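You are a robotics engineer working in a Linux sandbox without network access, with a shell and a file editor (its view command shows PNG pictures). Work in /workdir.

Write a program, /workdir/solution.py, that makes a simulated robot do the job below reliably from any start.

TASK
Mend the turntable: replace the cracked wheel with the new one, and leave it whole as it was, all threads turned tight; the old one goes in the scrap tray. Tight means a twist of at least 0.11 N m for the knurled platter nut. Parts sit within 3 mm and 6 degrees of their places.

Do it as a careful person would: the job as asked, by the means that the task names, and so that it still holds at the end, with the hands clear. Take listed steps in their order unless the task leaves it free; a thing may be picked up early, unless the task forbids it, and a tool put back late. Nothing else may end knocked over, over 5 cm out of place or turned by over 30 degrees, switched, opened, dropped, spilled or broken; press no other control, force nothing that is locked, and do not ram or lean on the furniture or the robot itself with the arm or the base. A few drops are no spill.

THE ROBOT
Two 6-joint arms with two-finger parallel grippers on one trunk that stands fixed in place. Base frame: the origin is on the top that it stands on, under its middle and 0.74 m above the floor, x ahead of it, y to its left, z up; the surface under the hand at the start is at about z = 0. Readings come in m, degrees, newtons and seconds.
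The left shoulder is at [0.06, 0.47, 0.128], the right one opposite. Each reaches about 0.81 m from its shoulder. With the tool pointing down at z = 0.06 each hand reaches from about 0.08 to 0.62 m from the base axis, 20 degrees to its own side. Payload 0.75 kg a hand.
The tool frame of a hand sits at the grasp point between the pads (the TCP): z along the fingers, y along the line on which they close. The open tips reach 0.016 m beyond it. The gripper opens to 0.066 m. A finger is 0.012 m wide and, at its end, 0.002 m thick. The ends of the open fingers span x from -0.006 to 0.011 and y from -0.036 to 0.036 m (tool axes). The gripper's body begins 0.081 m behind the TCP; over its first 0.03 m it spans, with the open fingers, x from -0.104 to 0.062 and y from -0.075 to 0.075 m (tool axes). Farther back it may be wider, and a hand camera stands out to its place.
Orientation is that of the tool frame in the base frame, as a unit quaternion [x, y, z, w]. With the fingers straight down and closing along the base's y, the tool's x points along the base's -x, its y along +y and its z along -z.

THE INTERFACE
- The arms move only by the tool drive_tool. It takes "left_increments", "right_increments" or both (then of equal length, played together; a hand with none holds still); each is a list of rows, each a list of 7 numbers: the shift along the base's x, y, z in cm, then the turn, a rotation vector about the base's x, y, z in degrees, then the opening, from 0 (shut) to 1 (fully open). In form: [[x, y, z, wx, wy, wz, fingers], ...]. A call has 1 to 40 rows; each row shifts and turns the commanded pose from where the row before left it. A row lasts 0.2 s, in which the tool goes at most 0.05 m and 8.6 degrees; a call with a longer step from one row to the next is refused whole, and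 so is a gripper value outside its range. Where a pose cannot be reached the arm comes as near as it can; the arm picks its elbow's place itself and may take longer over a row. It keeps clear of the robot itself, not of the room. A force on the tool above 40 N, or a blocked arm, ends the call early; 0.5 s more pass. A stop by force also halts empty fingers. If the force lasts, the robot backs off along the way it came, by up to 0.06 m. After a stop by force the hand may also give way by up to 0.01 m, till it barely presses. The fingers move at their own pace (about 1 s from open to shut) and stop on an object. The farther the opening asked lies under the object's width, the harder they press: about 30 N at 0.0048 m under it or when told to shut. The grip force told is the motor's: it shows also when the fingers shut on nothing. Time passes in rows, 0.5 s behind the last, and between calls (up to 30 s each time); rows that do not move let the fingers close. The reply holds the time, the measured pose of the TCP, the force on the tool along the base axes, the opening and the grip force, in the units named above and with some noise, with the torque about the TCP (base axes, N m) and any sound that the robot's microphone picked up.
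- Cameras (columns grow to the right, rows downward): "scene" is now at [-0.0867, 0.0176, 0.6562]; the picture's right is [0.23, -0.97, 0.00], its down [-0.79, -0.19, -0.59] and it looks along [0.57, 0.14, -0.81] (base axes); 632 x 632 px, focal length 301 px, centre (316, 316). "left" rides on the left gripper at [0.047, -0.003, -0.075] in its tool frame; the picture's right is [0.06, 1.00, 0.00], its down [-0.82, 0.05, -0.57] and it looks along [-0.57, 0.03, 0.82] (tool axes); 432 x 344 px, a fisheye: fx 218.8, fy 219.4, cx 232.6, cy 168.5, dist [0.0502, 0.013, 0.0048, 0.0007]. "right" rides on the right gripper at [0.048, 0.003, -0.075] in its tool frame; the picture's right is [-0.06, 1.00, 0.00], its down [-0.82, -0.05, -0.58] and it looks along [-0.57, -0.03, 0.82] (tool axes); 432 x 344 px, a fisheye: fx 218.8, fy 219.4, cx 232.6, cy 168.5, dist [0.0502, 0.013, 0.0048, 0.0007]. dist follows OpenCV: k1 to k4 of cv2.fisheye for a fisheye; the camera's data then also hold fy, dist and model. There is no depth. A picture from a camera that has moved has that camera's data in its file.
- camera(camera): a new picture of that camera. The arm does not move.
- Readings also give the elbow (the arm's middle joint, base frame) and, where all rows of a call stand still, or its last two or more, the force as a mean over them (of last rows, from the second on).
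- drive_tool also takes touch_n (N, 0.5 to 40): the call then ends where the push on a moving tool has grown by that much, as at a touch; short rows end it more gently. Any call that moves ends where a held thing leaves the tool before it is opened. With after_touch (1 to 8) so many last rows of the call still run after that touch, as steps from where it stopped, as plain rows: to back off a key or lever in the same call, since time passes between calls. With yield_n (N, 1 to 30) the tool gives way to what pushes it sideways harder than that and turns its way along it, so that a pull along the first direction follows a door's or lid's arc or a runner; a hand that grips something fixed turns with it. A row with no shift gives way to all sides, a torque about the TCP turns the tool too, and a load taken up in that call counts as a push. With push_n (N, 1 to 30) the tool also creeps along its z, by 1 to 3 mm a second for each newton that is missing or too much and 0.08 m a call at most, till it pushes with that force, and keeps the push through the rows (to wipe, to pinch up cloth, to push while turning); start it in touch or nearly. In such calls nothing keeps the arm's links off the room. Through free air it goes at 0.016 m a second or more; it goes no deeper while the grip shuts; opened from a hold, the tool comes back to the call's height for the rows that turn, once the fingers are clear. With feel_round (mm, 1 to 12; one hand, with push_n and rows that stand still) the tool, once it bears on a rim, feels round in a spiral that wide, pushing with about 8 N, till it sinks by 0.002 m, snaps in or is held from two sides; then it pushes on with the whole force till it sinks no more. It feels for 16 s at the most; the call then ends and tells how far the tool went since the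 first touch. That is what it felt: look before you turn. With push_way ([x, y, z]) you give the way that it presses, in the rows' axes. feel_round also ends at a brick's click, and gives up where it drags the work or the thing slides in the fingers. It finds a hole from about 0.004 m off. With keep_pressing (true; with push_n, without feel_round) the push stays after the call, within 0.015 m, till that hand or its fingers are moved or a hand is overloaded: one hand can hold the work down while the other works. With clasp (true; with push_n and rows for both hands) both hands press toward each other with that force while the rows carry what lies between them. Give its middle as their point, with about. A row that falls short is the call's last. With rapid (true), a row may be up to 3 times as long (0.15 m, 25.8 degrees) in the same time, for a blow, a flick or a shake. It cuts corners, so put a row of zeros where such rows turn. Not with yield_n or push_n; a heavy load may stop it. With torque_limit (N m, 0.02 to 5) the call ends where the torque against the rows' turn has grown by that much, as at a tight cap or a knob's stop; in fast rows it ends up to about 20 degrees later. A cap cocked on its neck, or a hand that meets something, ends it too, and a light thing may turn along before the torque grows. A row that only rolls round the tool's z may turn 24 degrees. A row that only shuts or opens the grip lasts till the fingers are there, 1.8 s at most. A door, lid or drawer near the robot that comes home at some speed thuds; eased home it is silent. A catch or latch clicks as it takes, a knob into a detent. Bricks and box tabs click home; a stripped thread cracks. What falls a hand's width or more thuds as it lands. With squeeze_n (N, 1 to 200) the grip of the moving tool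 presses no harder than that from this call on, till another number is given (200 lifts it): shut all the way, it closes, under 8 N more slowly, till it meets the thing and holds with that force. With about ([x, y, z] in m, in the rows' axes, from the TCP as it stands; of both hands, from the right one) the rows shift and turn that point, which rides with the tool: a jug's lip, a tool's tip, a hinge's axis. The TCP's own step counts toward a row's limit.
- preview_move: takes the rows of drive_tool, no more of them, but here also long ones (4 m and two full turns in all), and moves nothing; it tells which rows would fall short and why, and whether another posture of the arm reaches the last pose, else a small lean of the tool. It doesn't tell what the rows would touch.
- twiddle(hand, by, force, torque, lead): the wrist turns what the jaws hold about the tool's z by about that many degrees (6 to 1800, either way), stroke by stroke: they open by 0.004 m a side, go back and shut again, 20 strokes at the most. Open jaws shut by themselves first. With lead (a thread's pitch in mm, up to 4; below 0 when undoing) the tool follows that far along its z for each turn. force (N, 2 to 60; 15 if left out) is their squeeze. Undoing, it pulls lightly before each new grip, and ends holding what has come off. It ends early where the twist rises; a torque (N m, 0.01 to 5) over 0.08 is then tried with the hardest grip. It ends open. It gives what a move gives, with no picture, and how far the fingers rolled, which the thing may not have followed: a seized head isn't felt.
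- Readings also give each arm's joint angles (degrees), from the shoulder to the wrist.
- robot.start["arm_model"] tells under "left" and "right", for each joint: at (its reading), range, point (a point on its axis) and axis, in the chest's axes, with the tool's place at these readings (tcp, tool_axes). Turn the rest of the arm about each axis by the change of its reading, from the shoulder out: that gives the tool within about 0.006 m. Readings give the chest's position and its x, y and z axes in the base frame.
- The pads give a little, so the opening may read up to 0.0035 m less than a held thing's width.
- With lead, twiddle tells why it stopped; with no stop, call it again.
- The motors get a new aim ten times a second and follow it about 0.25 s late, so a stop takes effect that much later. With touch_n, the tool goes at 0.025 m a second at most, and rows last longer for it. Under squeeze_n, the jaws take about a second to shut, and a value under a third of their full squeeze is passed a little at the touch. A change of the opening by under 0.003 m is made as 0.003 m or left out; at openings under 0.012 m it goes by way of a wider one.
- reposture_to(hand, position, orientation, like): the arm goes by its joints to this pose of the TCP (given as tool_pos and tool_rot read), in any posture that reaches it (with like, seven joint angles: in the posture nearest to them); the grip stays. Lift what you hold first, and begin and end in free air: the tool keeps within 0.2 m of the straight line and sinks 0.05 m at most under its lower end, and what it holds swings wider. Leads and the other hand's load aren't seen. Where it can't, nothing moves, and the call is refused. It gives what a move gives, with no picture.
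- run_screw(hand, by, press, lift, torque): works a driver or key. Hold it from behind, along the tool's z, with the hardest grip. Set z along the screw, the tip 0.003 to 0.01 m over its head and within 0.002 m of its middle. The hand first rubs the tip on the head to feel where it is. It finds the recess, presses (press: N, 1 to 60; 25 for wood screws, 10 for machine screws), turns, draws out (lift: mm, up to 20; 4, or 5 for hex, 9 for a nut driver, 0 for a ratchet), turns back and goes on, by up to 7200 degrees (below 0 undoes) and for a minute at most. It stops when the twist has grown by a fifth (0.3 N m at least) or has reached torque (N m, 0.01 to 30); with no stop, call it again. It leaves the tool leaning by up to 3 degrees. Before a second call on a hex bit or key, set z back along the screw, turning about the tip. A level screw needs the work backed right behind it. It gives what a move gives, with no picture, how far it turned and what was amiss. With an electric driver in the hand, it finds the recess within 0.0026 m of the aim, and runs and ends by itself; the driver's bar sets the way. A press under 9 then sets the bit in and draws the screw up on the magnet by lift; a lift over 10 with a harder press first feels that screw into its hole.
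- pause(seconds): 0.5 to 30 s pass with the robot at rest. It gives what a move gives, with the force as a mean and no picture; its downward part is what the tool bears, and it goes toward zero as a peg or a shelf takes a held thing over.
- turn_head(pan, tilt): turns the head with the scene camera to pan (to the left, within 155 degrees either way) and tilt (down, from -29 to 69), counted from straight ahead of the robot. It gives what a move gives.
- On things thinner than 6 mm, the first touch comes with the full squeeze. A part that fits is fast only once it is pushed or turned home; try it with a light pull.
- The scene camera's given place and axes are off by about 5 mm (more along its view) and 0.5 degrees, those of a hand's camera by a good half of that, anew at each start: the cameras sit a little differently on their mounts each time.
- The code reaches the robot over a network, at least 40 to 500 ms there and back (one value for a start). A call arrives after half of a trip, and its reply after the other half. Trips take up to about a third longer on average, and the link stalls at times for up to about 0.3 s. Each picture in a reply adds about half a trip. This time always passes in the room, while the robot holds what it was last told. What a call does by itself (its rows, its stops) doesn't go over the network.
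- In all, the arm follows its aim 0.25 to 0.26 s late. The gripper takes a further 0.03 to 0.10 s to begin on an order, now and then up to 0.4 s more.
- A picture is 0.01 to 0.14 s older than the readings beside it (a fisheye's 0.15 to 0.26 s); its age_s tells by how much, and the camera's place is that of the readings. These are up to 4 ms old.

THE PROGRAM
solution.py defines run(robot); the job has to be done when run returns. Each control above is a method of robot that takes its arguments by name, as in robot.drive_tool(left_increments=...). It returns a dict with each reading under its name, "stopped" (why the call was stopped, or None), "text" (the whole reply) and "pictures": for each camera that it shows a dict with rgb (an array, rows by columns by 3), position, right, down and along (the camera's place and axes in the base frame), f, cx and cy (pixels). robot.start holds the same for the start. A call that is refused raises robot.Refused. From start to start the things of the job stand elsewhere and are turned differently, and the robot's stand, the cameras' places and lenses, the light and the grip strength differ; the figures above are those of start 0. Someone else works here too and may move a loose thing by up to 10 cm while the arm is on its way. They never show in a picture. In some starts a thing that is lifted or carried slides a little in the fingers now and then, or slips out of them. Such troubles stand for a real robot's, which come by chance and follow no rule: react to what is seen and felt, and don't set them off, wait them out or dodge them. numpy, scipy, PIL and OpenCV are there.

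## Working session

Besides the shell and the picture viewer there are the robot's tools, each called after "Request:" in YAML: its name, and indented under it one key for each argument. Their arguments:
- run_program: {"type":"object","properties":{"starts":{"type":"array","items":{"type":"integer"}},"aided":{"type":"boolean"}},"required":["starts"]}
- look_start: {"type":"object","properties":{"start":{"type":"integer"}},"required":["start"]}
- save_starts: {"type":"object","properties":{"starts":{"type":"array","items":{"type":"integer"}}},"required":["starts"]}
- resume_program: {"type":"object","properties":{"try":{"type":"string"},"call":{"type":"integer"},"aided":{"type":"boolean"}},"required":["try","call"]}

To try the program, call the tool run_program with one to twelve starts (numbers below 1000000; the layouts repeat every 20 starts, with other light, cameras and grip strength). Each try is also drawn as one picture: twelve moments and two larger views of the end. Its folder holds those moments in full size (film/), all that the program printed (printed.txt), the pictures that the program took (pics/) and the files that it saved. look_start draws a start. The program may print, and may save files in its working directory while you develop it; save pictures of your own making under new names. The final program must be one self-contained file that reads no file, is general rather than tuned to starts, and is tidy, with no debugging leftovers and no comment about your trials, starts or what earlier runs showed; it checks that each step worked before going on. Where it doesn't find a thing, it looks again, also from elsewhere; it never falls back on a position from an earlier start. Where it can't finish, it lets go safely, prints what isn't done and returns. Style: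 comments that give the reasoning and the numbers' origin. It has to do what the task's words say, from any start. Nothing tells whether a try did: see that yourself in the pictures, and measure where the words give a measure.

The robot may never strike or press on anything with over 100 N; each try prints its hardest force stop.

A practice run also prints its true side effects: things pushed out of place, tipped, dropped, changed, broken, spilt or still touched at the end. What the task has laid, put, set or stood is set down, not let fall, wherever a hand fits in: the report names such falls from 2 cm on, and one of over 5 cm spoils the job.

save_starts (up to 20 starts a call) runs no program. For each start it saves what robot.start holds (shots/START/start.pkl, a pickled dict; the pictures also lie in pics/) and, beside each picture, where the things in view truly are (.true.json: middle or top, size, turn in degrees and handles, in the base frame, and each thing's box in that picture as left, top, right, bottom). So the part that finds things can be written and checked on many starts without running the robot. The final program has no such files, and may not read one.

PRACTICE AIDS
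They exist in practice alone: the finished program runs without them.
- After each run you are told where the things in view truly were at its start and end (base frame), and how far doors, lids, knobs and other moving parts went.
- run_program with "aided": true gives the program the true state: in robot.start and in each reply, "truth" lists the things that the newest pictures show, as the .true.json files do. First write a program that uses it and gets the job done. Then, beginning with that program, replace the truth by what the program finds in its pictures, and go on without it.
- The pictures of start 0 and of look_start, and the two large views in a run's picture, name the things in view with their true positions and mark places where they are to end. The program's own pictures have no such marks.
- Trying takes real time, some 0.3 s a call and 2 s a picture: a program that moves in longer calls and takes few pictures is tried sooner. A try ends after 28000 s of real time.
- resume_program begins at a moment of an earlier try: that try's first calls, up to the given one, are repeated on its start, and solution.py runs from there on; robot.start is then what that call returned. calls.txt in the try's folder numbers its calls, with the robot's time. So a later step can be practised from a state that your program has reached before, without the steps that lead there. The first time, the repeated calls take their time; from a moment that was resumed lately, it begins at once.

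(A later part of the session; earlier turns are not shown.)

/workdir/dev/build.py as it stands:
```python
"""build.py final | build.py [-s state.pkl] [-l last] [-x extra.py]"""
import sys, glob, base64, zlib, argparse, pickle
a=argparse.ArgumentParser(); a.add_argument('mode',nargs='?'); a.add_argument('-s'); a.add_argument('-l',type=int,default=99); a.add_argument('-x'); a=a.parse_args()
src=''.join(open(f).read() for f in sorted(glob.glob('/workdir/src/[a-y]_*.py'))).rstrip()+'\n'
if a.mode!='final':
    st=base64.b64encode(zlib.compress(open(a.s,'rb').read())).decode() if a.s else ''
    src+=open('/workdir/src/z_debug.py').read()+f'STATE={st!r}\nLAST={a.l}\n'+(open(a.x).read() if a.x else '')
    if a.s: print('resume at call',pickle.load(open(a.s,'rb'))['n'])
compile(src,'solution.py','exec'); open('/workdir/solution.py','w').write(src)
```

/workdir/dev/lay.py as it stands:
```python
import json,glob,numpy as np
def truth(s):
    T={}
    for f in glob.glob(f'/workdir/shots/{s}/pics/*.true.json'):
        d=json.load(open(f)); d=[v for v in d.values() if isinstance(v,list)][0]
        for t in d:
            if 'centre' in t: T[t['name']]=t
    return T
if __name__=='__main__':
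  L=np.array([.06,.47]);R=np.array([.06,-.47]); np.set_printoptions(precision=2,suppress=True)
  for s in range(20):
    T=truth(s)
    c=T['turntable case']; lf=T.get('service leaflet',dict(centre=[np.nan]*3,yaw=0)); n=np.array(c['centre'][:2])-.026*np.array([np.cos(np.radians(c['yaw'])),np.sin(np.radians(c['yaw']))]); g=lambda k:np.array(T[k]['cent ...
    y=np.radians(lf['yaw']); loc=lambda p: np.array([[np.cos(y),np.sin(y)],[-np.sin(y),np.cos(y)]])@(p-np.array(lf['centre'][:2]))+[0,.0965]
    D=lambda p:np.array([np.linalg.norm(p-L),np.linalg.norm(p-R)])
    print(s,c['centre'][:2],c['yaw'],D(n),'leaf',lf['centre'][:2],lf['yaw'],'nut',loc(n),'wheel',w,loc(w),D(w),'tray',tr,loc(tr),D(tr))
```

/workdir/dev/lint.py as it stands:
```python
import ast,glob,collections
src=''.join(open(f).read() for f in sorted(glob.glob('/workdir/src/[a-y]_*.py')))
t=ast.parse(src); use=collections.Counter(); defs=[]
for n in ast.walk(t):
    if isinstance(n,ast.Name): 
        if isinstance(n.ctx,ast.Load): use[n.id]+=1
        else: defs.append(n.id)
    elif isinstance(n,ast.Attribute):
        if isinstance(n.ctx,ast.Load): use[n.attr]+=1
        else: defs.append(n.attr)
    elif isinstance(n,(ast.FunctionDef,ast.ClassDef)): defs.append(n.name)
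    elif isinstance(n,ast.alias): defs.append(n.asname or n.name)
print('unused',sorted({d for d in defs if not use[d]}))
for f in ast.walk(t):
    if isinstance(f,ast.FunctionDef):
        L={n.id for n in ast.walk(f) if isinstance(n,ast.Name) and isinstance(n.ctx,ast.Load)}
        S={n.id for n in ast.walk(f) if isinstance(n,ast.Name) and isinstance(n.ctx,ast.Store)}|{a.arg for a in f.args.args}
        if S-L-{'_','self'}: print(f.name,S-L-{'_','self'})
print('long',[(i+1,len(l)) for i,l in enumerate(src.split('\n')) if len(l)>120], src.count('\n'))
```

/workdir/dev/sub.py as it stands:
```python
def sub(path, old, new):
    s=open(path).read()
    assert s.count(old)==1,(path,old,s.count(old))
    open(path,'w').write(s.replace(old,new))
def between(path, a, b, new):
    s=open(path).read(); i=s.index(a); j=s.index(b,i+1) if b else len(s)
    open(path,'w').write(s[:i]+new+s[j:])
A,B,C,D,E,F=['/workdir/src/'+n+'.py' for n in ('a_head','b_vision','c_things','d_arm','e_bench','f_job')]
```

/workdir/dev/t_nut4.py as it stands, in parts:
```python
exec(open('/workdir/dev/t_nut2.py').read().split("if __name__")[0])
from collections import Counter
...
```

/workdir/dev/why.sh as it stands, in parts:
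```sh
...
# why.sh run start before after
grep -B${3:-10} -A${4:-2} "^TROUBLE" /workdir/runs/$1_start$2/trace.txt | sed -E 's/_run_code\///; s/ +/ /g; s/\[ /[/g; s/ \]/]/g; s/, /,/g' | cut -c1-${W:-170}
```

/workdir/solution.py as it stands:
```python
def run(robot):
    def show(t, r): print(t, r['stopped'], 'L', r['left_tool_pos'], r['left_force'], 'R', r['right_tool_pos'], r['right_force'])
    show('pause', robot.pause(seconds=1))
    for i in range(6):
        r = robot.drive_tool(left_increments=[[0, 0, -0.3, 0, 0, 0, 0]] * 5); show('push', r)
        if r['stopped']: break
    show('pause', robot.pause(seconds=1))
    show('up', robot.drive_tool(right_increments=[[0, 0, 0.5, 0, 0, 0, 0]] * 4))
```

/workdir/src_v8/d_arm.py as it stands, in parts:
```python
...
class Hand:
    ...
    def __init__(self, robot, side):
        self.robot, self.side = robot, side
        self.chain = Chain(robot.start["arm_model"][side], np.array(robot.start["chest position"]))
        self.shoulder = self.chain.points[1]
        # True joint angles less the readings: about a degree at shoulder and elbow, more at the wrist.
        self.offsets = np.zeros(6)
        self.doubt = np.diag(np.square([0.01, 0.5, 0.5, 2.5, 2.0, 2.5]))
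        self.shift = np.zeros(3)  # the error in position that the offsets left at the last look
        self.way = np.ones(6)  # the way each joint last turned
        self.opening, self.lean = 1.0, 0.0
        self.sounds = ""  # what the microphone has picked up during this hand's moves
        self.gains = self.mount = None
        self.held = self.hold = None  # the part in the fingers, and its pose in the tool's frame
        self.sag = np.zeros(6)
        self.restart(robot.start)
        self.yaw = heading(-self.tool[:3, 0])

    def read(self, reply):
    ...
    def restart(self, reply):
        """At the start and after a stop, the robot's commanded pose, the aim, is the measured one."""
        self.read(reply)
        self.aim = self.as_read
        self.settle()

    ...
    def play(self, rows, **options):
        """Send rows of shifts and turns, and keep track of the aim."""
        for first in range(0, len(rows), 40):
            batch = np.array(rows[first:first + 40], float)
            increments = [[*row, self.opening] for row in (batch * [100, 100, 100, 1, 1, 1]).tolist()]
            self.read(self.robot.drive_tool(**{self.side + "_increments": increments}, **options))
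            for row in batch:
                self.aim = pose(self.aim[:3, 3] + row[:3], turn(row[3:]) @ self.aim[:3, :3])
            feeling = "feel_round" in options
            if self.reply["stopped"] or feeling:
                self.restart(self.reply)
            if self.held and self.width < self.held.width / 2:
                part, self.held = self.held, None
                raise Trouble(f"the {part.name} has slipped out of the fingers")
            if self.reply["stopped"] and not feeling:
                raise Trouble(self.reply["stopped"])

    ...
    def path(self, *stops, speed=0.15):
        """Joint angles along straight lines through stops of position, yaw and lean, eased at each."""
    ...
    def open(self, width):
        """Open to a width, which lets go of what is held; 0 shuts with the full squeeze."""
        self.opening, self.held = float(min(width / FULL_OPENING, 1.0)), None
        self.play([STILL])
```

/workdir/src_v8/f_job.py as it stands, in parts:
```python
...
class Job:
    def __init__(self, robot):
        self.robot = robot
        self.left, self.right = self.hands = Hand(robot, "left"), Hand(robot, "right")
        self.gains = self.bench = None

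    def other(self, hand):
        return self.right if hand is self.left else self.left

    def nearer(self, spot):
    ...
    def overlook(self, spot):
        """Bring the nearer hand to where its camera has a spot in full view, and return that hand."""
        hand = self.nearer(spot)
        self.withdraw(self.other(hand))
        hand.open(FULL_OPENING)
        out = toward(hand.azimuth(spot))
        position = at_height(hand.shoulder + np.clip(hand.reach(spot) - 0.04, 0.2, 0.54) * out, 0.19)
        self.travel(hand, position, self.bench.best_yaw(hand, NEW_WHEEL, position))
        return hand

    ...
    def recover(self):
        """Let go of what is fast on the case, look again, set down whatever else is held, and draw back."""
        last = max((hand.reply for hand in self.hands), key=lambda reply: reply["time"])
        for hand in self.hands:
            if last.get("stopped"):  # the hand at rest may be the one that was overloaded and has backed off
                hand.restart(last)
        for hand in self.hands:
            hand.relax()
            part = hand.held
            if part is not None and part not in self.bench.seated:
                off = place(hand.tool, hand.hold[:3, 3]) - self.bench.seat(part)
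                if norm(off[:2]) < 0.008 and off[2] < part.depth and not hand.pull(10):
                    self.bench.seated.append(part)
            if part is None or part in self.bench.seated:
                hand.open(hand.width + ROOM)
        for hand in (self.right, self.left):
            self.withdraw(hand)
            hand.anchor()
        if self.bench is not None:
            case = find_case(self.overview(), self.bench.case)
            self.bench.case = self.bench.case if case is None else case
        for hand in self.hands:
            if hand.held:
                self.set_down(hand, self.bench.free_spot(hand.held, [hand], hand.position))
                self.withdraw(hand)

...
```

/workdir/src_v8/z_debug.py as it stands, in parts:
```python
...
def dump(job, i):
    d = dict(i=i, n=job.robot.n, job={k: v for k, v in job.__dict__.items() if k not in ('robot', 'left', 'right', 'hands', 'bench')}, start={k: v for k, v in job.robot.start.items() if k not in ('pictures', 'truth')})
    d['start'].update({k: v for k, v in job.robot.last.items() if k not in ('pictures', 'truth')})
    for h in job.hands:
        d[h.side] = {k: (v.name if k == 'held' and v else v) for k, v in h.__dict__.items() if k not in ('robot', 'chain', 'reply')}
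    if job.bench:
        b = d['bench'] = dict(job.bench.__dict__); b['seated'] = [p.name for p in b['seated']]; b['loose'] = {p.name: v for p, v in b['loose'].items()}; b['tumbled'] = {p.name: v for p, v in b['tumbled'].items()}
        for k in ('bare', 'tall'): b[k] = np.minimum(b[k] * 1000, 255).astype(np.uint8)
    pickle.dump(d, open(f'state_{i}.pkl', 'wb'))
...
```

```bash
cd /workdir && cat > /tmp/e.py <<'EOF'
import sys; sys.path.insert(0,'/workdir/dev')
from sub import *
sub(F,'''        last = max((hand.reply for hand in self.hands), key=lambda reply: reply["time"])
        for hand in self.hands:
            if last.get("stopped"):  # the hand at rest may be the one that was overloaded and has backed off
                hand.restart(last)
''','')
sub(F,'''        self.gains = self.bench = None

    def other(self, hand):
        return self.right if hand is self.left else self.left
''','''        self.left.other, self.right.other = self.right, self.left
        self.gains = self.bench = None
''')
s=open(F).read(); print(s.count('self.other(hand)')); open(F,'w').write(s.replace('self.other(hand)','hand.other'))
sub(D,'''        self.robot, self.side = robot, side
''','''        self.robot, self.side, self.other = robot, side, None
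''')
sub(D,'''            if self.reply["stopped"] or feeling:
                self.restart(self.reply)
''','''            if self.reply["stopped"] or feeling:
                self.restart(self.reply)
            if self.reply["stopped"] and not feeling:  # a stop ends the other hand's push too
                self.other.restart(self.reply)
''')
sub('/workdir/src/z_debug.py',"('robot', 'chain', 'reply')","('robot', 'chain', 'reply', 'other')")
EOF
python3 /tmp/e.py && python3 dev/lint.py && sed -n '/def play/,/def anchor/p' src/d_arm.py
```

```text
5
unused ['_', '__init__', 'run']
deck_outlines {'eye'}
tray_outlines {'eye'}
long [] 1755
    def play(self, rows, **options):
        """Send rows of shifts and turns, and keep track of the aim."""
        for first in range(0, len(rows), 40):
            batch = np.array(rows[first:first + 40], float)
            increments = [[*row, self.opening] for row in (batch * [100, 100, 100, 1, 1, 1]).tolist()]
            self.read(self.robot.drive_tool(**{self.side + "_increments": increments}, **options))
            for row in batch:
                self.aim = pose(self.aim[:3, 3] + row[:3], turn(row[3:]) @ self.aim[:3, :3])
            feeling = "feel_round" in options
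            if self.reply["stopped"] or feeling:
                self.restart(self.reply)
            if self.reply["stopped"] and not feeling:  # a stop ends the other hand's push too
                self.other.restart(self.reply)
            if self.held and self.width < self.held.width / 2:
                part, self.held = self.held, None
                raise Trouble(f"the {part.name} has slipped out of the fingers")
            if self.reply["stopped"] and not feeling:
                raise Trouble(self.reply["stopped"])

    def anchor(self):
```

```bash
cd /workdir && for s in 3913 3708; do echo "## $s"; grep -B3 -A7 "^TROUBLE the platter has slipped" runs/028_start$s/trace.txt | sed -E 's/ +/ /g' | cut -c1-330 | grep -vE "^ (fit|TRUTH)" ; done | head -60
```

```text
## 3913
INJECT drop platter 141
 389 650.5 L play2/open/play2 n=1 p=[324.8 306.4 189.2] F=[-3.6, 1.5, -1.6] Tz=0.06 w=46.1 q6=0.7 
 390 651.8 L play2/open/play2 n=1 p=[325. 305.5 189.5] F=[-1.7, 1.0, -1.3] Tz=-0.02 w=0.0 q6=0.6 
TROUBLE the platter has slipped out of the fingers ['fit_platter', 'fit_loosely', 'slide_on', 'travel', 'arrive', 'drive', 'play2']
 -- recover
 391 653.0 L recover/relax/play2 n=3 p=[326. 305.1 192.5] F=[-1.8, 0.5, -3.6] Tz=0.0 w=0.0 q6=0.6 
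 392 654.0 L recover/open/play2 n=1 p=[326. 305.1 192.5] F=[-1.2, 1.1, -3.4] Tz=0.03 w=16.0 q6=0.6 
 393 655.1 R recover/relax/play2 n=3 p=[ 311.5 -472.9 230.2] F=[3.9, -0.2, 2.4] Tz=0.03 w=65.9 q6=-2.8 
 394 655.9 R recover/open/play2 n=1 p=[ 311.5 -472.9 230.2] F=[4.1, -0.5, 2.7] Tz=0.02 w=65.9 q6=-2.8 
 395 656.6 R _recover/recover/anchor n=0 p=[ 311.2 -472.2 231.3] F=[2.8, -0.9, 0.6] Tz=-0.02 w=65.9 q6=-3.0 
 396 660.0 L withdraw/go/play2 n=14 p=[311.7 456.6 235.8] F=[1.1, -0.5, -3.2] Tz=-0.03 w=16.0 q6=0.9 
--
 held True platter [ 1.32 -0.27 40.99] tilt [0. 1.] off seat [-179.63 -223.25 -51.04]
 free_spot platter [345. 475. 0.]
 458 738.2 L travel/arrive/play2 n=14 p=[353.2 468.2 84.8] F=[0.6, 0.9, 1.0] Tz=0.03 w=0.0 q6=1.7 stopped in row 10 (left hand): the held thing left the tool; the commanded pose is now the measured one ['stopped in row 10 (left hand): the held thing left the tool; the commanded pose is now the measured one']
TROUBLE the platter has slipped out of the fingers ['fit_platter', 'remove_platter', 'park', 'set_down', 'travel', 'arrive', 'drive', 'play2', 'play']
 -- recover
 459 739.4 L recover/relax/play2 n=3 p=[352.8 467.7 85.5] F=[2.4, 0.5, -3.1] Tz=-0.01 w=0.0 q6=1.6 
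 460 740.9 L recover/open/play2 n=1 p=[352.8 467.8 85.6] F=[1.6, -0.6, -3.3] Tz=-0.02 w=16.0 q6=1.3 
 461 742.1 R recover/relax/play2 n=3 p=[ 311. -471.9 231.3] F=[4.0, -1.0, 2.4] Tz=0.01 w=65.9 q6=-3.0 
 462 742.8 R recover/open/play2 n=1 p=[ 311. -471.9 231.3] F=[3.3, -0.4, 1.4] Tz=0.03 w=65.9 q6=-3.0 
 463 743.6 R _recover/recover/anchor n=0 p=[ 310.5 -470.9 232.8] F=[5.5, 0.1, 3.5] Tz=0.0 w=65.9 q6=-3.2 
 464 746.2 L withdraw/go/play2 n=10 p=[312.9 458.7 234.4] F=[2.2, 1.0, -2.7] Tz=0.01 w=16.0 q6=1.0 
## 3708
INJECT drop platter 156
 389 610.1 L play2/open/play2 n=1 p=[312.4 228.9 187.4] F=[-2.6, 2.5, -1.4] Tz=0.02 w=45.7 q6=2.5 
 390 611.5 L play2/open/play2 n=1 p=[312.9 228.3 188.1] F=[-3.7, 2.9, -3.6] Tz=-0.01 w=0.0 q6=2.5 
TROUBLE the platter has slipped out of the fingers ['fit_platter', 'fit_loosely', 'slide_on', 'travel', 'arrive', 'drive', 'play2']
 -- recover
 391 612.8 L recover/relax/play2 n=3 p=[312.7 227.1 191.2] F=[-2.3, 1.8, -3.5] Tz=-0.03 w=0.0 q6=2.8 
 392 613.7 L recover/open/play2 n=1 p=[313.1 227.5 191.2] F=[-1.2, 1.7, -3.2] Tz=-0.01 w=16.0 q6=2.8 
 393 614.9 R recover/relax/play2 n=3 p=[ 308. -471.1 230.7] F=[0.4, -0.3, 2.4] Tz=0.02 w=66.0 q6=0.2 
 394 615.6 R recover/open/play2 n=1 p=[ 308. -471.1 230.7] F=[0.0, -0.5, 2.3] Tz=0.01 w=66.0 q6=0.2 
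 395 616.4 R _recover/recover/anchor n=0 p=[ 308.1 -469.6 230.1] F=[-0.5, 0.8, 2.3] Tz=-0.04 w=66.0 q6=0.2 
 396 619.9 L withdraw/go/play2 n=15 p=[302. 467. 234.3] F=[0.0, 0.6, -3.2] Tz=0.0 w=16.0 q6=3.1 
--
 held False platter [ 1.02 0. 42.71] tilt [0.58 1.39] off seat [-120.07 -118.17 -12.96]
 free_spot platter [380. 385. 0.]
 419 649.6 L travel/arrive/play2 n=36 p=[311.4 229.8 164.6] F=[0.5, -0.7, 1.6] Tz=-0.02 w=0.0 q6=-54.0 stopped in row 7 (left hand): the held thing left the tool; the commanded pose is now the measured one ['stopped in row 7 (left hand): the held thing left the tool; the commanded pose is now the measured one']
TROUBLE the platter has slipped out of the fingers ['fit_platter', 'remove_platter', 'park', 'fetch', 'set_down', 'travel', 'arrive', 'drive', 'play2', 'play']
 -- recover
 420 650.8 L recover/relax/play2 n=3 p=[310.6 229.8 164.6] F=[0.8, 0.0, -2.8] Tz=-0.02 w=0.0 q6=-54.2 
 421 651.7 L recover/open/play2 n=1 p=[310.6 229.8 164.6] F=[0.8, -2.0, -2.4] Tz=-0.01 w=16.0 q6=-54.2 
 422 652.9 R recover/relax/play2 n=3 p=[ 309. -469. 228.] F=[-0.7, -0.1, 3.0] Tz=-0.02 w=66.0 q6=0.4 
 423 653.6 R recover/open/play2 n=1 p=[ 309. -469. 228.] F=[1.2, -0.1, 2.9] Tz=-0.01 w=66.0 q6=0.4 
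 424 654.4 R _recover/recover/anchor n=0 p=[ 309.6 -468.5 225.8] F=[-0.1, -1.0, 1.7] Tz=-0.03 w=66.0 q6=0.3 
 425 660.5 L withdraw/go/play2 n=28 p=[300.9 468.6 234.4] F=[-1.6, 0.4, -3.6] Tz=-0.02 w=16.0 q6=3.2 
```

```bash
cd /workdir && cat > /tmp/e.py <<'EOF'
import sys; sys.path.insert(0,'/workdir/dev')
from sub import *
sub(D,'''                self.restart(self.reply)
            if self.reply["stopped"] and not feeling:  # a stop ends the other hand's push too
                self.other.restart(self.reply)
''','''                self.restart(self.reply)
                self.other.restart(self.reply)  # a stop ends the other hand's push too
''')
EOF
python3 /tmp/e.py && python3 dev/lint.py && cp -r src/. src_v8/ && python3 dev/build.py -x dev/x_drop.py
```

```text
unused ['_', '__init__', 'run']
deck_outlines {'eye'}
tray_outlines {'eye'}
long [] 1754
```

Request:
run_program:
  starts: [2001,3302,3708,2612,5000,5104,5207,5310,5412,5514,5615,5919]
  aided: true

```text
start 2001: the program ran to its end; ended at 1180 s after 720 calls; force stops 0; side effects: none; picture: runs/033_start2001/film.png
truly, at the start (base frame, m): turntable case middle [0.215, 0.178, 0.057], turned -61.0 degrees; new wheel middle [0.151, -0.075, 0.004], turned 104.0 degrees; platter middle [0.203, 0.201, 0.084], turned -61.0 degrees; knurled platter nut middle [0.203, 0.201, 0.113], turned -61.0 degrees; scrap tray top [0.275, -0.165, 0.004], turned 114.0 degrees; scrap tray middle [0.275, -0.165, 0.011], turned 114.0 degrees; service leaflet middle [0.503, 0.102, 0.133], turned -92.0 degrees
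truly, at the end (base frame, m): turntable case middle [0.215, 0.178, 0.057], turned -61.0 degrees; platter middle [0.203, 0.2, 0.084], turned -59.0 degrees; knurled platter nut middle [0.203, 0.201, 0.113], turned -152.0 degrees; cracked wheel middle [0.271, -0.165, 0.008], turned 83.0 degrees; scrap tray top [0.275, -0.165, 0.004], turned 114.0 degrees; scrap tray middle [0.275, -0.165, 0.011], turned 114.0 degrees; service leaflet middle [0.503, 0.102, 0.133], turned -92.0 degrees
PLAN {('nut', 1): 0.03606328970261437, ('cap', 2): 0.05753741470109841} None
Trouble in remove_nut: the nut has slipped out of the fingers
Trouble in fit_cap: the cap has slipped out of the fingers
The nut is tight; the wrist read 0.29 N m.
END 720

start 3302: the program ran to its end; ended at 914 s after 639 calls; force stops 0; side effects: none; picture: runs/033_start3302/film.png
truly, at the start (base frame, m): turntable case middle [0.258, 0.226, 0.057], turned -87.0 degrees; new wheel middle [0.194, -0.049, 0.004], turned 106.0 degrees; platter middle [0.257, 0.252, 0.084], turned -87.0 degrees; knurled platter nut middle [0.257, 0.252, 0.113], turned -87.0 degrees; scrap tray top [0.359, -0.007, 0.004], turned 55.0 degrees; service leaflet middle [0.579, 0.154, 0.133], turned -83.0 degrees
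truly, at the end (base frame, m): turntable case middle [0.258, 0.226, 0.057], turned -87.0 degrees; platter middle [0.257, 0.251, 0.084], turned -92.0 degrees; knurled platter nut middle [0.257, 0.252, 0.113], turned -154.0 degrees; cracked wheel middle [0.362, -0.004, 0.008], turned -135.0 degrees; scrap tray top [0.36, -0.006, 0.004], turned 55.0 degrees; service leaflet middle [0.579, 0.154, 0.133], turned -83.0 degrees
PLAN {('nut', 1): 0.03599937298190049, ('cap', 2): 0.040410600101478955} None
Trouble in remove_nut: the nut has slipped out of the fingers
Trouble in fit_cap: the cap has slipped out of the fingers
The nut is tight; the wrist read 0.22 N m.
END 639

start 3708: the program ran to its end; ended at 1021 s after 748 calls; force stops 0; side effects: none; picture: runs/033_start3708/film.png
truly, at the start (base frame, m): turntable case middle [0.27, 0.054, 0.057], turned -142.0 degrees; new wheel middle [0.262, -0.293, 0.004], turned -149.0 degrees; platter middle [0.291, 0.07, 0.084], turned -142.0 degrees; knurled platter nut middle [0.291, 0.07, 0.113], turned -142.0 degrees; scrap tray top [0.378, -0.281, 0.004], turned -71.0 degrees; scrap tray middle [0.378, -0.281, 0.011], turned -71.0 degrees; service leaflet middle [0.591, 0.052, 0.133], turned -92.0 degrees
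truly, at the end (base frame, m): turntable case middle [0.27, 0.054, 0.057], turned -142.0 degrees; platter middle [0.291, 0.07, 0.084], turned -136.0 degrees; knurled platter nut middle [0.291, 0.07, 0.113], turned -53.0 degrees; cracked wheel middle [0.376, -0.278, 0.008], turned -75.0 degrees; scrap tray top [0.378, -0.281, 0.004], turned -71.0 degrees; scrap tray middle [0.378, -0.281, 0.011], turned -71.0 degrees
PLAN {('nut', 1): 0.036023023619700896, ('cap', 1): 0.059996367227541314} None
Trouble in remove_nut: the nut has slipped out of the fingers
Trouble in remove_cap: the cap has slipped out of the fingers
The nut is tight; the wrist read 0.21 N m.
END 748

start 2612: the program ran to its end; ended at 1015 s after 655 calls; force stops 0; side effects: none; picture: runs/033_start2612/film.png
truly, at the start (base frame, m): turntable case middle [0.274, 0.234, 0.057], turned -123.0 degrees; new wheel middle [0.145, -0.079, 0.004], turned 171.0 degrees; platter middle [0.288, 0.256, 0.084], turned -123.0 degrees; knurled platter nut middle [0.288, 0.256, 0.113], turned -123.0 degrees; scrap tray top [0.27, -0.024, 0.004], turned -11.0 degrees; service leaflet middle [0.587, 0.222, 0.133], turned -94.0 degrees
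truly, at the end (base frame, m): turntable case middle [0.274, 0.234, 0.057], turned -123.0 degrees; platter middle [0.288, 0.256, 0.084], turned -120.0 degrees; knurled platter nut middle [0.288, 0.256, 0.113], turned 55.0 degrees; cracked wheel middle [0.269, -0.023, 0.008], turned -26.0 degrees; scrap tray top [0.27, -0.024, 0.004], turned -11.0 degrees; service leaflet middle [0.587, 0.222, 0.133], turned -94.0 degrees
PLAN {('nut', 1): 0.0507600377556563, ('cap', 2): 0.047444493854232925} None
Trouble in remove_nut: the nut has slipped out of the fingers
Trouble in fit_cap: the cap has slipped out of the fingers
The nut is tight; the wrist read 0.22 N m.
END 655

start 5000: the program ran to its end; ended at 998 s after 678 calls; force stops 0; side effects: none; picture: runs/033_start5000/film.png
truly, at the start (base frame, m): turntable case middle [0.259, 0.189, 0.057], turned -43.0 degrees; new wheel middle [0.234, -0.153, 0.004], turned 145.0 degrees; platter middle [0.24, 0.206, 0.084], turned -43.0 degrees; knurled platter nut middle [0.24, 0.206, 0.113], turned -43.0 degrees; scrap tray top [0.419, -0.113, 0.004], turned -56.0 degrees; scrap tray middle [0.419, -0.113, 0.011], turned -56.0 degrees
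truly, at the end (base frame, m): turntable case middle [0.259, 0.189, 0.057], turned -43.0 degrees; platter middle [0.24, 0.206, 0.084], turned -42.0 degrees; knurled platter nut middle [0.24, 0.206, 0.113], turned 174.0 degrees; cracked wheel middle [0.417, -0.116, 0.008], turned -43.0 degrees; scrap tray top [0.419, -0.113, 0.004], turned -56.0 degrees; scrap tray middle [0.419, -0.113, 0.011], turned -56.0 degrees
PLAN {('nut', 1): 0.032222828148899735, ('cap', 1): 0.043837715673147634} None
Trouble in remove_nut: the nut has slipped out of the fingers
Trouble in remove_cap: the cap has slipped out of the fingers
The nut is tight; the wrist read 0.22 N m.
END 678

start 5104: the program ran to its end; ended at 941 s after 689 calls; force stops 0; side effects: none; picture: runs/033_start5104/film.png
truly, at the start (base frame, m): turntable case middle [0.292, 0.24, 0.057], turned -67.0 degrees; new wheel middle [0.324, 0.006, 0.004], turned 137.0 degrees; platter middle [0.282, 0.264, 0.084], turned -67.0 degrees; knurled platter nut middle [0.282, 0.264, 0.113], turned -67.0 degrees; scrap tray top [0.391, -0.161, 0.004], turned 106.0 degrees; scrap tray middle [0.391, -0.161, 0.011], turned 106.0 degrees
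truly, at the end (base frame, m): turntable case middle [0.292, 0.241, 0.057], turned -68.0 degrees; platter middle [0.282, 0.265, 0.084], turned -66.0 degrees; knurled platter nut middle [0.282, 0.265, 0.113], turned -79.0 degrees; cracked wheel middle [0.389, -0.159, 0.008], turned 5.0 degrees; scrap tray top [0.391, -0.161, 0.004], turned 106.0 degrees; scrap tray middle [0.391, -0.161, 0.011], turned 106.0 degrees
PLAN {('nut', 1): 0.04814624985542032, ('cap', 1): 0.04736561523714918} None
Trouble in remove_nut: the nut has slipped out of the fingers
Trouble in remove_cap: the cap has slipped out of the fingers
The nut is tight; the wrist read 0.22 N m.
END 689

start 5207: the program ran to its end; ended at 887 s after 645 calls; force stops 0; side effects: none; picture: runs/033_start5207/film.png
truly, at the start (base frame, m): turntable case middle [0.184, 0.233, 0.057], turned -73.0 degrees; new wheel middle [0.162, -0.102, 0.004], turned 145.0 degrees; platter middle [0.176, 0.258, 0.084], turned -73.0 degrees; knurled platter nut middle [0.176, 0.258, 0.113], turned -73.0 degrees; scrap tray top [0.301, -0.107, 0.004], turned -99.0 degrees; scrap tray middle [0.301, -0.107, 0.011], turned -99.0 degrees; service leaflet middle [0.492, 0.028, 0.133], turned -86.0 degrees
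truly, at the end (base frame, m): turntable case middle [0.184, 0.233, 0.057], turned -73.0 degrees; platter middle [0.176, 0.258, 0.084], turned -75.0 degrees; knurled platter nut middle [0.176, 0.258, 0.113], turned -10.0 degrees; cracked wheel middle [0.3, -0.112, 0.008], turned -100.0 degrees; scrap tray top [0.301, -0.107, 0.004], turned -99.0 degrees; scrap tray middle [0.301, -0.107, 0.011], turned -99.0 degrees
PLAN {('nut', 2): 0.03692112649455229, ('cap', 2): 0.04490061167676199} None
Trouble in fit_cap: the cap has slipped out of the fingers
Trouble in start_nut: the nut has slipped out of the fingers
The nut is tight; the wrist read 0.21 N m.
END 645

start 5310: the program ran to its end; ended at 909 s after 666 calls; force stops 0; side effects: none; picture: runs/033_start5310/film.png
truly, at the start (base frame, m): turntable case middle [0.361, 0.172, 0.057], turned -52.0 degrees; new wheel middle [0.174, -0.09, 0.004], turned -147.0 degrees; platter middle [0.346, 0.192, 0.084], turned -52.0 degrees; knurled platter nut middle [0.346, 0.192, 0.113], turned -52.0 degrees; scrap tray top [0.372, -0.207, 0.004], turned 119.0 degrees; scrap tray middle [0.372, -0.207, 0.011], turned 119.0 degrees; service leaflet middle [0.675, 0.055, 0.133], turned -91.0 degrees
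truly, at the end (base frame, m): turntable case middle [0.361, 0.172, 0.057], turned -53.0 degrees; platter middle [0.345, 0.193, 0.084], turned -56.0 degrees; knurled platter nut middle [0.346, 0.193, 0.113], turned 23.0 degrees; cracked wheel middle [0.369, -0.212, 0.008], turned 0.0 degrees; scrap tray top [0.373, -0.209, 0.004], turned 119.0 degrees; scrap tray middle [0.373, -0.209, 0.011], turned 119.0 degrees
PLAN {('nut', 2): 0.030076109271475058, ('cap', 2): 0.04013725635862905} None
Trouble in fit_cap: the cap has slipped out of the fingers
Trouble in start_nut: the nut has slipped out of the fingers
The nut is tight; the wrist read 0.20 N m.
END 666

start 5412: the program ran to its end; ended at 928 s after 627 calls; force stops 0; side effects: none; picture: runs/033_start5412/film.png
truly, at the start (base frame, m): turntable case middle [0.274, 0.234, 0.057], turned -123.0 degrees; new wheel middle [0.145, -0.079, 0.004], turned 171.0 degrees; platter middle [0.288, 0.256, 0.084], turned -123.0 degrees; knurled platter nut middle [0.288, 0.256, 0.113], turned -123.0 degrees; scrap tray top [0.27, -0.024, 0.004], turned -11.0 degrees; service leaflet middle [0.587, 0.222, 0.133], turned -94.0 degrees
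truly, at the end (base frame, m): turntable case middle [0.273, 0.235, 0.057], turned -123.0 degrees; platter middle [0.287, 0.257, 0.084], turned -120.0 degrees; knurled platter nut middle [0.287, 0.257, 0.113], turned 13.0 degrees; cracked wheel middle [0.27, -0.025, 0.008], turned -27.0 degrees; scrap tray top [0.271, -0.025, 0.004], turned -11.0 degrees; service leaflet middle [0.587, 0.222, 0.133], turned -94.0 degrees
PLAN {('nut', 1): 0.05705419466746264, ('cap', 2): 0.04646717509346093} None
Trouble in remove_nut: the nut has slipped out of the fingers
Trouble in fit_cap: the cap has slipped out of the fingers
The nut is tight; the wrist read 0.20 N m.
END 627

start 5514: the program ran to its end; ended at 1089 s after 713 calls; force stops 0; side effects: none; picture: runs/033_start5514/film.png
truly, at the start (base frame, m): turntable case middle [0.219, 0.142, 0.057], turned -103.0 degrees; new wheel middle [0.287, -0.155, 0.004], turned -105.0 degrees; platter middle [0.225, 0.167, 0.084], turned -103.0 degrees; knurled platter nut middle [0.225, 0.167, 0.113], turned -103.0 degrees; scrap tray top [0.417, -0.111, 0.004], turned -70.0 degrees; scrap tray middle [0.417, -0.111, 0.011], turned -70.0 degrees; service leaflet middle [0.644, 0.123, 0.133], turned -88.0 degrees
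truly, at the end (base frame, m): turntable case middle [0.219, 0.142, 0.057], turned -103.0 degrees; platter middle [0.224, 0.168, 0.084], turned -106.0 degrees; knurled platter nut middle [0.224, 0.167, 0.113], turned 2.0 degrees; cracked wheel middle [0.417, -0.109, 0.008], turned 108.0 degrees; scrap tray top [0.417, -0.11, 0.004], turned -70.0 degrees; scrap tray middle [0.417, -0.11, 0.011], turned -70.0 degrees
PLAN {('nut', 2): 0.03418916385685808, ('cap', 1): 0.05495885318033683} None
Trouble in remove_cap: the cap has slipped out of the fingers
Trouble in start_nut: the nut has slipped out of the fingers
The nut is tight; the wrist read 0.20 N m.
END 713

start 5615: the program ran to its end; ended at 901 s after 658 calls; force stops 0; side effects: none; picture: runs/033_start5615/film.png
truly, at the start (base frame, m): turntable case middle [0.252, 0.259, 0.057], turned -126.0 degrees; new wheel middle [0.349, 0.059, 0.004], turned 92.0 degrees; platter middle [0.267, 0.28, 0.084], turned -126.0 degrees; knurled platter nut middle [0.267, 0.28, 0.113], turned -126.0 degrees; scrap tray top [0.181, -0.021, 0.004], turned -24.0 degrees; service leaflet middle [0.58, 0.194, 0.133], turned -83.0 degrees
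truly, at the end (base frame, m): turntable case middle [0.252, 0.259, 0.057], turned -126.0 degrees; platter middle [0.267, 0.28, 0.084], turned -119.0 degrees; knurled platter nut middle [0.267, 0.28, 0.113], turned -124.0 degrees; cracked wheel middle [0.181, -0.02, 0.008], turned -9.0 degrees; scrap tray top [0.181, -0.021, 0.004], turned -24.0 degrees; service leaflet middle [0.58, 0.194, 0.133], turned -83.0 degrees
PLAN {('nut', 1): 0.0569803436646306, ('cap', 1): 0.04083024756929813} None
Trouble in remove_nut: the nut has slipped out of the fingers
Trouble in remove_cap: the cap has slipped out of the fingers
The nut is tight; the wrist read 0.23 N m.
END 658

start 5919: the program ran to its end; ended at 1056 s after 692 calls; force stops 0; side effects: none; picture: runs/033_start5919/film.png
truly, at the start (base frame, m): turntable case middle [0.295, 0.174, 0.057], turned -65.0 degrees; new wheel middle [0.231, -0.171, 0.004], turned -114.0 degrees; platter middle [0.284, 0.198, 0.084], turned -65.0 degrees; knurled platter nut middle [0.284, 0.198, 0.113], turned -65.0 degrees; scrap tray top [0.349, -0.095, 0.004], turned -143.0 degrees; scrap tray middle [0.349, -0.095, 0.011], turned -143.0 degrees
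truly, at the end (base frame, m): turntable case middle [0.295, 0.174, 0.057], turned -65.0 degrees; platter middle [0.285, 0.198, 0.084], turned -65.0 degrees; knurled platter nut middle [0.284, 0.198, 0.113], turned -39.0 degrees; cracked wheel middle [0.349, -0.095, 0.008], turned 37.0 degrees; scrap tray top [0.35, -0.094, 0.004], turned -143.0 degrees; scrap tray middle [0.35, -0.094, 0.011], turned -143.0 degrees
PLAN {('nut', 2): 0.05847479884935673, ('cap', 2): 0.035146779173308135} None
Trouble in fit_cap: the cap has slipped out of the fingers
Trouble in start_nut: the nut has slipped out of the fingers
The nut is tight; the wrist read 0.21 N m.
END 692
```

```bash
cd /workdir && for d in runs/033_start*; do echo -n "$(basename $d): "; grep -E "TRUTH wheel cap" $d/trace.txt | tail -1 | awk '{printf "cap %s%s%s tilt %s  ", $4,$5,$6,$8}'; grep -E "TRUTH new wheel" $d/trace.txt | tail -1 | awk '{printf "wheel %s%s%s tilt %s  ", $4,$5,$6,$8}'; grep -c "HEARD.*snap" $d/trace.txt | tr '\n' ' '; grep -oE "HEARD '[^']*'" $d/trace.txt | sort | uniq -c | tr -s ' \n' ' '; echo; done; python3 dev/build.py final && wc -l solution.py && python3 -c "import ast;ast.parse(open('/workdir/solution.py').read())" && timeout 500 python3 dev/reach.py | tail -5
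```

```text
033_start2001: cap (0.144,0.21,0.074) tilt 0  wheel (0.144,0.21,0.065) tilt 0  1  1 HEARD 'pop' 1 HEARD 'snap' 
033_start2612: cap (0.269,0.312,0.074) tilt 0  wheel (0.269,0.312,0.065) tilt 0  1  1 HEARD 'pop' 1 HEARD 'snap' 
033_start3302: cap (0.208,0.286,0.074) tilt 0  wheel (0.208,0.286,0.065) tilt 0  1  1 HEARD 'pop' 1 HEARD 'snap' 
033_start3708: cap (0.291,0.13,0.074) tilt 0  wheel (0.291,0.13,0.065) tilt 0  1  1 HEARD 'pop' 1 HEARD 'snap' 
033_start5000: cap (0.181,0.197,0.074) tilt 0  wheel (0.181,0.197,0.065) tilt 0  1  1 HEARD 'pop' 1 HEARD 'snap' 
033_start5104: cap (0.225,0.281,0.074) tilt 0  wheel (0.225,0.281,0.065) tilt 0  1  1 HEARD 'pop' 1 HEARD 'snap' 
033_start5207: cap (0.12,0.279,0.074) tilt 0  wheel (0.12,0.279,0.065) tilt 0  1  1 HEARD 'pop' 1 HEARD 'snap' 
033_start5310: cap (0.286,0.193,0.074) tilt 0  wheel (0.286,0.193,0.065) tilt 0  1  1 HEARD 'pop' 1 HEARD 'snap' 
033_start5412: cap (0.269,0.312,0.074) tilt 0  wheel (0.268,0.313,0.065) tilt 0  1  1 HEARD 'pop' 1 HEARD 'snap' 
033_start5514: cap (0.187,0.214,0.074) tilt 0  wheel (0.187,0.214,0.065) tilt 0  1  1 HEARD 'pop' 1 HEARD 'snap' 
033_start5615: cap (0.25,0.337,0.074) tilt 0  wheel (0.25,0.337,0.065) tilt 0  1  1 HEARD 'pop' 1 HEARD 'snap' 
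033_start5919: cap (0.226,0.211,0.074) tilt 0  wheel (0.226,0.21,0.065) tilt 0  1  1 HEARD 'pop' 1 HEARD 'snap' 
1754 solution.py
15 [] {'brace': np.float64(48.75), 'bl': np.float64(45.75)}
16 [] {'brace': 33.0}
17 [] {'brace': np.float64(38.25), 'bl': np.float64(36.75)}
18 [] {'brace': 33.0}
19 [] {'brace': 33.0, 'bl': np.float64(14.0)}
```

Request:
run_program:
  starts: [8000,8101,8203,8304,8406,8507,8609,8710,8812,8915,9017,9118]

```text
start 8000: the program ran to its end; ended at 819 s after 597 calls; force stops 0; side effects: none; picture: runs/034_start8000/film.png
truly, at the start (base frame, m): turntable case middle [0.259, 0.189, 0.057], turned -43.0 degrees; new wheel middle [0.234, -0.153, 0.004], turned 145.0 degrees; platter middle [0.24, 0.206, 0.084], turned -43.0 degrees; knurled platter nut middle [0.24, 0.206, 0.113], turned -43.0 degrees; scrap tray top [0.419, -0.113, 0.004], turned -56.0 degrees; scrap tray middle [0.419, -0.113, 0.011], turned -56.0 degrees; service leaflet middle [0.666, 0.122, 0.133], turned -104.0 degrees
truly, at the end (base frame, m): turntable case middle [0.258, 0.189, 0.057], turned -43.0 degrees; platter middle [0.239, 0.208, 0.084], turned -40.0 degrees; knurled platter nut middle [0.239, 0.207, 0.113], turned -5.0 degrees; cracked wheel middle [0.416, -0.117, 0.008], turned -43.0 degrees; scrap tray top [0.42, -0.112, 0.004], turned -56.0 degrees
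The nut is tight; the wrist read 0.21 N m.
The turntable is mended, and the cracked wheel lies in the tray.

start 8101: the program ran to its end; ended at 925 s after 564 calls; force stops 0; side effects: none; picture: runs/034_start8101/film.png
truly, at the start (base frame, m): turntable case middle [0.215, 0.178, 0.057], turned -61.0 degrees; new wheel middle [0.151, -0.075, 0.004], turned 104.0 degrees; platter middle [0.203, 0.201, 0.084], turned -61.0 degrees; knurled platter nut middle [0.203, 0.201, 0.113], turned -61.0 degrees; scrap tray top [0.275, -0.165, 0.004], turned 114.0 degrees; scrap tray middle [0.275, -0.165, 0.011], turned 114.0 degrees
truly, at the end (base frame, m): turntable case middle [0.215, 0.178, 0.057], turned -61.0 degrees; platter middle [0.203, 0.201, 0.084], turned -62.0 degrees; knurled platter nut middle [0.202, 0.201, 0.113], turned -4.0 degrees; cracked wheel middle [0.272, -0.163, 0.008], turned 77.0 degrees; scrap tray top [0.275, -0.165, 0.004], turned 114.0 degrees; scrap tray middle [0.275, -0.165, 0.011], turned 114.0 degrees; service leaflet middle [0.503, 0.102, 0.133], turned -92.0 degrees
The nut is tight; the wrist read 0.21 N m.
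The turntable is mended, and the cracked wheel lies in the tray.

start 8203: the program ran to its end; ended at 952 s after 599 calls; force stops 0; side effects: none; picture: runs/034_start8203/film.png
truly, at the start (base frame, m): turntable case middle [0.389, 0.087, 0.057], turned -84.0 degrees; new wheel middle [0.175, -0.154, 0.004], turned 60.0 degrees; platter middle [0.387, 0.113, 0.084], turned -84.0 degrees; knurled platter nut middle [0.387, 0.113, 0.113], turned -84.0 degrees; scrap tray top [0.356, -0.166, 0.004], turned -31.0 degrees; scrap tray middle [0.356, -0.166, 0.011], turned -31.0 degrees; service leaflet middle [0.662, 0.109, 0.133], turned -86.0 degrees
truly, at the end (base frame, m): turntable case middle [0.389, 0.087, 0.057], turned -84.0 degrees; platter middle [0.386, 0.113, 0.084], turned -84.0 degrees; knurled platter nut middle [0.386, 0.113, 0.113], turned -38.0 degrees; cracked wheel middle [0.357, -0.168, 0.008], turned -21.0 degrees; scrap tray top [0.356, -0.166, 0.004], turned -31.0 degrees; scrap tray middle [0.356, -0.166, 0.011], turned -31.0 degrees
The nut is tight; the wrist read 0.21 N m.
The turntable is mended, and the cracked wheel lies in the tray.

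start 8304: the program ran to its end; ended at 814 s after 583 calls; force stops 0; side effects: none; picture: runs/034_start8304/film.png
truly, at the start (base frame, m): turntable case middle [0.292, 0.24, 0.057], turned -67.0 degrees; new wheel middle [0.324, 0.006, 0.004], turned 137.0 degrees; platter middle [0.282, 0.264, 0.084], turned -67.0 degrees; knurled platter nut middle [0.282, 0.264, 0.113], turned -67.0 degrees; scrap tray top [0.391, -0.161, 0.004], turned 106.0 degrees; scrap tray middle [0.391, -0.161, 0.011], turned 106.0 degrees
truly, at the end (base frame, m): turntable case middle [0.291, 0.243, 0.057], turned -68.0 degrees; platter middle [0.281, 0.268, 0.084], turned -60.0 degrees; knurled platter nut middle [0.281, 0.267, 0.113], turned 10.0 degrees; cracked wheel middle [0.389, -0.156, 0.008], turned -4.0 degrees; scrap tray top [0.391, -0.161, 0.004], turned 106.0 degrees; scrap tray middle [0.391, -0.161, 0.011], turned 106.0 degrees
The nut is tight; the wrist read 0.22 N m.
The turntable is mended, and the cracked wheel lies in the tray.

start 8406: the program ran to its end; ended at 929 s after 614 calls; force stops 0; side effects: none; picture: runs/034_start8406/film.png
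truly, at the start (base frame, m): turntable case middle [0.295, 0.064, 0.057], turned -94.0 degrees; new wheel middle [0.162, -0.175, 0.004], turned 48.0 degrees; platter middle [0.297, 0.09, 0.084], turned -94.0 degrees; knurled platter nut middle [0.297, 0.09, 0.113], turned -94.0 degrees; scrap tray top [0.325, -0.198, 0.004], turned -64.0 degrees; scrap tray middle [0.325, -0.198, 0.011], turned -64.0 degrees; service leaflet middle [0.602, -0.11, 0.133], turned -90.0 degrees
truly, at the end (base frame, m): turntable case middle [0.295, 0.065, 0.057], turned -94.0 degrees; platter middle [0.296, 0.091, 0.084], turned -94.0 degrees; knurled platter nut middle [0.296, 0.091, 0.113], turned -60.0 degrees; cracked wheel middle [0.323, -0.191, 0.008], turned -41.0 degrees; scrap tray top [0.323, -0.193, 0.004], turned -64.0 degrees; scrap tray middle [0.323, -0.193, 0.011], turned -64.0 degrees
The nut is tight; the wrist read 0.21 N m.
The turntable is mended, and the cracked wheel lies in the tray.

start 8507: the program ran to its end; ended at 914 s after 623 calls; force stops 0; side effects: none; picture: runs/034_start8507/film.png
truly, at the start (base frame, m): turntable case middle [0.184, 0.233, 0.057], turned -73.0 degrees; new wheel middle [0.162, -0.102, 0.004], turned 145.0 degrees; platter middle [0.176, 0.258, 0.084], turned -73.0 degrees; knurled platter nut middle [0.176, 0.258, 0.113], turned -73.0 degrees; scrap tray top [0.301, -0.107, 0.004], turned -99.0 degrees; scrap tray middle [0.301, -0.107, 0.011], turned -99.0 degrees
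truly, at the end (base frame, m): turntable case middle [0.184, 0.234, 0.057], turned -73.0 degrees; platter middle [0.176, 0.258, 0.084], turned -76.0 degrees; knurled platter nut middle [0.176, 0.258, 0.113], turned -7.0 degrees; cracked wheel middle [0.298, -0.105, 0.008], turned -58.0 degrees; scrap tray top [0.301, -0.107, 0.004], turned -99.0 degrees; scrap tray middle [0.301, -0.107, 0.011], turned -99.0 degrees
The nut is tight; the wrist read 0.22 N m.
The turntable is mended, and the cracked wheel lies in the tray.

start 8609: the program ran to its end; ended at 777 s after 580 calls; force stops 0; side effects: none; picture: runs/034_start8609/film.png
truly, at the start (base frame, m): turntable case middle [0.343, 0.222, 0.057], turned -79.0 degrees; new wheel middle [0.321, 0.017, 0.004], turned -163.0 degrees; platter middle [0.338, 0.248, 0.084], turned -79.0 degrees; knurled platter nut middle [0.338, 0.248, 0.113], turned -79.0 degrees; scrap tray top [0.439, -0.084, 0.004], turned -99.0 degrees; scrap tray middle [0.439, -0.084, 0.011], turned -99.0 degrees
truly, at the end (base frame, m): turntable case middle [0.342, 0.222, 0.057], turned -79.0 degrees; platter middle [0.337, 0.248, 0.084], turned -80.0 degrees; knurled platter nut middle [0.337, 0.248, 0.113], turned -36.0 degrees; cracked wheel middle [0.443, -0.087, 0.008], turned -4.0 degrees; scrap tray top [0.44, -0.084, 0.004], turned -99.0 degrees; service leaflet middle [0.602, 0.214, 0.133], turned -92.0 degrees
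Trouble in start_nut: the nut has slipped out of the fingers
The nut is tight; the wrist read 0.21 N m.
The turntable is mended, and the cracked wheel lies in the tray.

start 8710: the program ran to its end; ended at 948 s after 580 calls; force stops 0; side effects: none; picture: runs/034_start8710/film.png
truly, at the start (base frame, m): turntable case middle [0.361, 0.172, 0.057], turned -52.0 degrees; new wheel middle [0.174, -0.09, 0.004], turned -147.0 degrees; platter middle [0.346, 0.192, 0.084], turned -52.0 degrees; knurled platter nut middle [0.346, 0.192, 0.113], turned -52.0 degrees; scrap tray top [0.372, -0.207, 0.004], turned 119.0 degrees; scrap tray middle [0.372, -0.207, 0.011], turned 119.0 degrees
truly, at the end (base frame, m): turntable case middle [0.361, 0.172, 0.057], turned -52.0 degrees; platter middle [0.345, 0.193, 0.084], turned -60.0 degrees; knurled platter nut middle [0.345, 0.193, 0.113], turned 11.0 degrees; cracked wheel middle [0.37, -0.208, 0.008], turned 2.0 degrees; scrap tray top [0.372, -0.207, 0.004], turned 119.0 degrees; scrap tray middle [0.372, -0.207, 0.011], turned 119.0 degrees
The nut is tight; the wrist read 0.21 N m.
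The turntable is mended, and the cracked wheel lies in the tray.

start 8812: the program ran to its end; ended at 806 s after 577 calls; force stops 0; side effects: none; picture: runs/034_start8812/film.png
truly, at the start (base frame, m): turntable case middle [0.274, 0.234, 0.057], turned -123.0 degrees; new wheel middle [0.145, -0.079, 0.004], turned 171.0 degrees; platter middle [0.288, 0.256, 0.084], turned -123.0 degrees; knurled platter nut middle [0.288, 0.256, 0.113], turned -123.0 degrees; scrap tray top [0.27, -0.024, 0.004], turned -11.0 degrees; service leaflet middle [0.587, 0.222, 0.133], turned -94.0 degrees
truly, at the end (base frame, m): turntable case middle [0.274, 0.235, 0.057], turned -123.0 degrees; platter middle [0.288, 0.257, 0.084], turned -121.0 degrees; knurled platter nut middle [0.288, 0.256, 0.113], turned -110.0 degrees; cracked wheel middle [0.269, -0.022, 0.008], turned -26.0 degrees; scrap tray top [0.27, -0.024, 0.004], turned -11.0 degrees; service leaflet middle [0.587, 0.222, 0.133], turned -94.0 degrees
The nut is tight; the wrist read 0.21 N m.
The turntable is mended, and the cracked wheel lies in the tray.

start 8915: the program ran to its end; ended at 811 s after 500 calls; force stops 0; side effects: none; picture: runs/034_start8915/film.png
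truly, at the start (base frame, m): turntable case middle [0.252, 0.259, 0.057], turned -126.0 degrees; new wheel middle [0.349, 0.059, 0.004], turned 92.0 degrees; platter middle [0.267, 0.28, 0.084], turned -126.0 degrees; knurled platter nut middle [0.267, 0.28, 0.113], turned -126.0 degrees; scrap tray top [0.181, -0.021, 0.004], turned -24.0 degrees
truly, at the end (base frame, m): turntable case middle [0.252, 0.259, 0.057], turned -125.0 degrees; platter middle [0.267, 0.281, 0.084], turned -120.0 degrees; knurled platter nut middle [0.267, 0.281, 0.113], turned -38.0 degrees; cracked wheel middle [0.179, -0.02, 0.008], turned -42.0 degrees; scrap tray top [0.181, -0.021, 0.004], turned -24.0 degrees; service leaflet middle [0.58, 0.194, 0.133], turned -83.0 degrees
The nut is tight; the wrist read 0.22 N m.
The turntable is mended, and the cracked wheel lies in the tray.

start 9017: the program ran to its end; ended at 746 s after 546 calls; force stops 0; side effects: none; picture: runs/034_start9017/film.png
truly, at the start (base frame, m): turntable case middle [0.263, 0.265, 0.057], turned -75.0 degrees; new wheel middle [0.403, -0.009, 0.004], turned -168.0 degrees; platter middle [0.257, 0.29, 0.084], turned -75.0 degrees; knurled platter nut middle [0.257, 0.29, 0.113], turned -75.0 degrees; scrap tray top [0.281, -0.121, 0.004], turned -77.0 degrees; scrap tray middle [0.281, -0.121, 0.011], turned -77.0 degrees; service leaflet middle [0.562, 0.21, 0.133], turned -85.0 degrees
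truly, at the end (base frame, m): turntable case middle [0.263, 0.265, 0.057], turned -75.0 degrees; platter middle [0.257, 0.29, 0.084], turned -76.0 degrees; knurled platter nut middle [0.257, 0.29, 0.113], turned 2.0 degrees; cracked wheel middle [0.28, -0.114, 0.008], turned -36.0 degrees; scrap tray top [0.28, -0.117, 0.004], turned -77.0 degrees; service leaflet middle [0.562, 0.21, 0.133], turned -85.0 degrees; scrap tray middle [0.28, -0.117, 0.011], turned -77.0 degrees
The nut is tight; the wrist read 0.20 N m.
The turntable is mended, and the cracked wheel lies in the tray.

start 9118: the program ran to its end; ended at 763 s after 502 calls; force stops 0; side effects: none; picture: runs/034_start9118/film.png
truly, at the start (base frame, m): turntable case middle [0.248, 0.111, 0.057], turned -65.0 degrees; new wheel middle [0.445, 0.053, 0.004], turned 56.0 degrees; platter middle [0.237, 0.135, 0.084], turned -65.0 degrees; knurled platter nut middle [0.237, 0.135, 0.113], turned -65.0 degrees; scrap tray top [0.357, -0.174, 0.004], turned -112.0 degrees; scrap tray middle [0.357, -0.174, 0.011], turned -112.0 degrees; service leaflet middle [0.64, 0.113, 0.133], turned -98.0 degrees
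truly, at the end (base frame, m): turntable case middle [0.247, 0.112, 0.057], turned -65.0 degrees; platter middle [0.236, 0.136, 0.084], turned -64.0 degrees; knurled platter nut middle [0.236, 0.135, 0.113], turned 28.0 degrees; cracked wheel middle [0.358, -0.173, 0.008], turned -87.0 degrees; scrap tray top [0.357, -0.174, 0.004], turned -112.0 degrees; scrap tray middle [0.357, -0.174, 0.011], turned -112.0 degrees
The nut is tight; the wrist read 0.26 N m.
The turntable is mended, and the cracked wheel lies in the tray.
```

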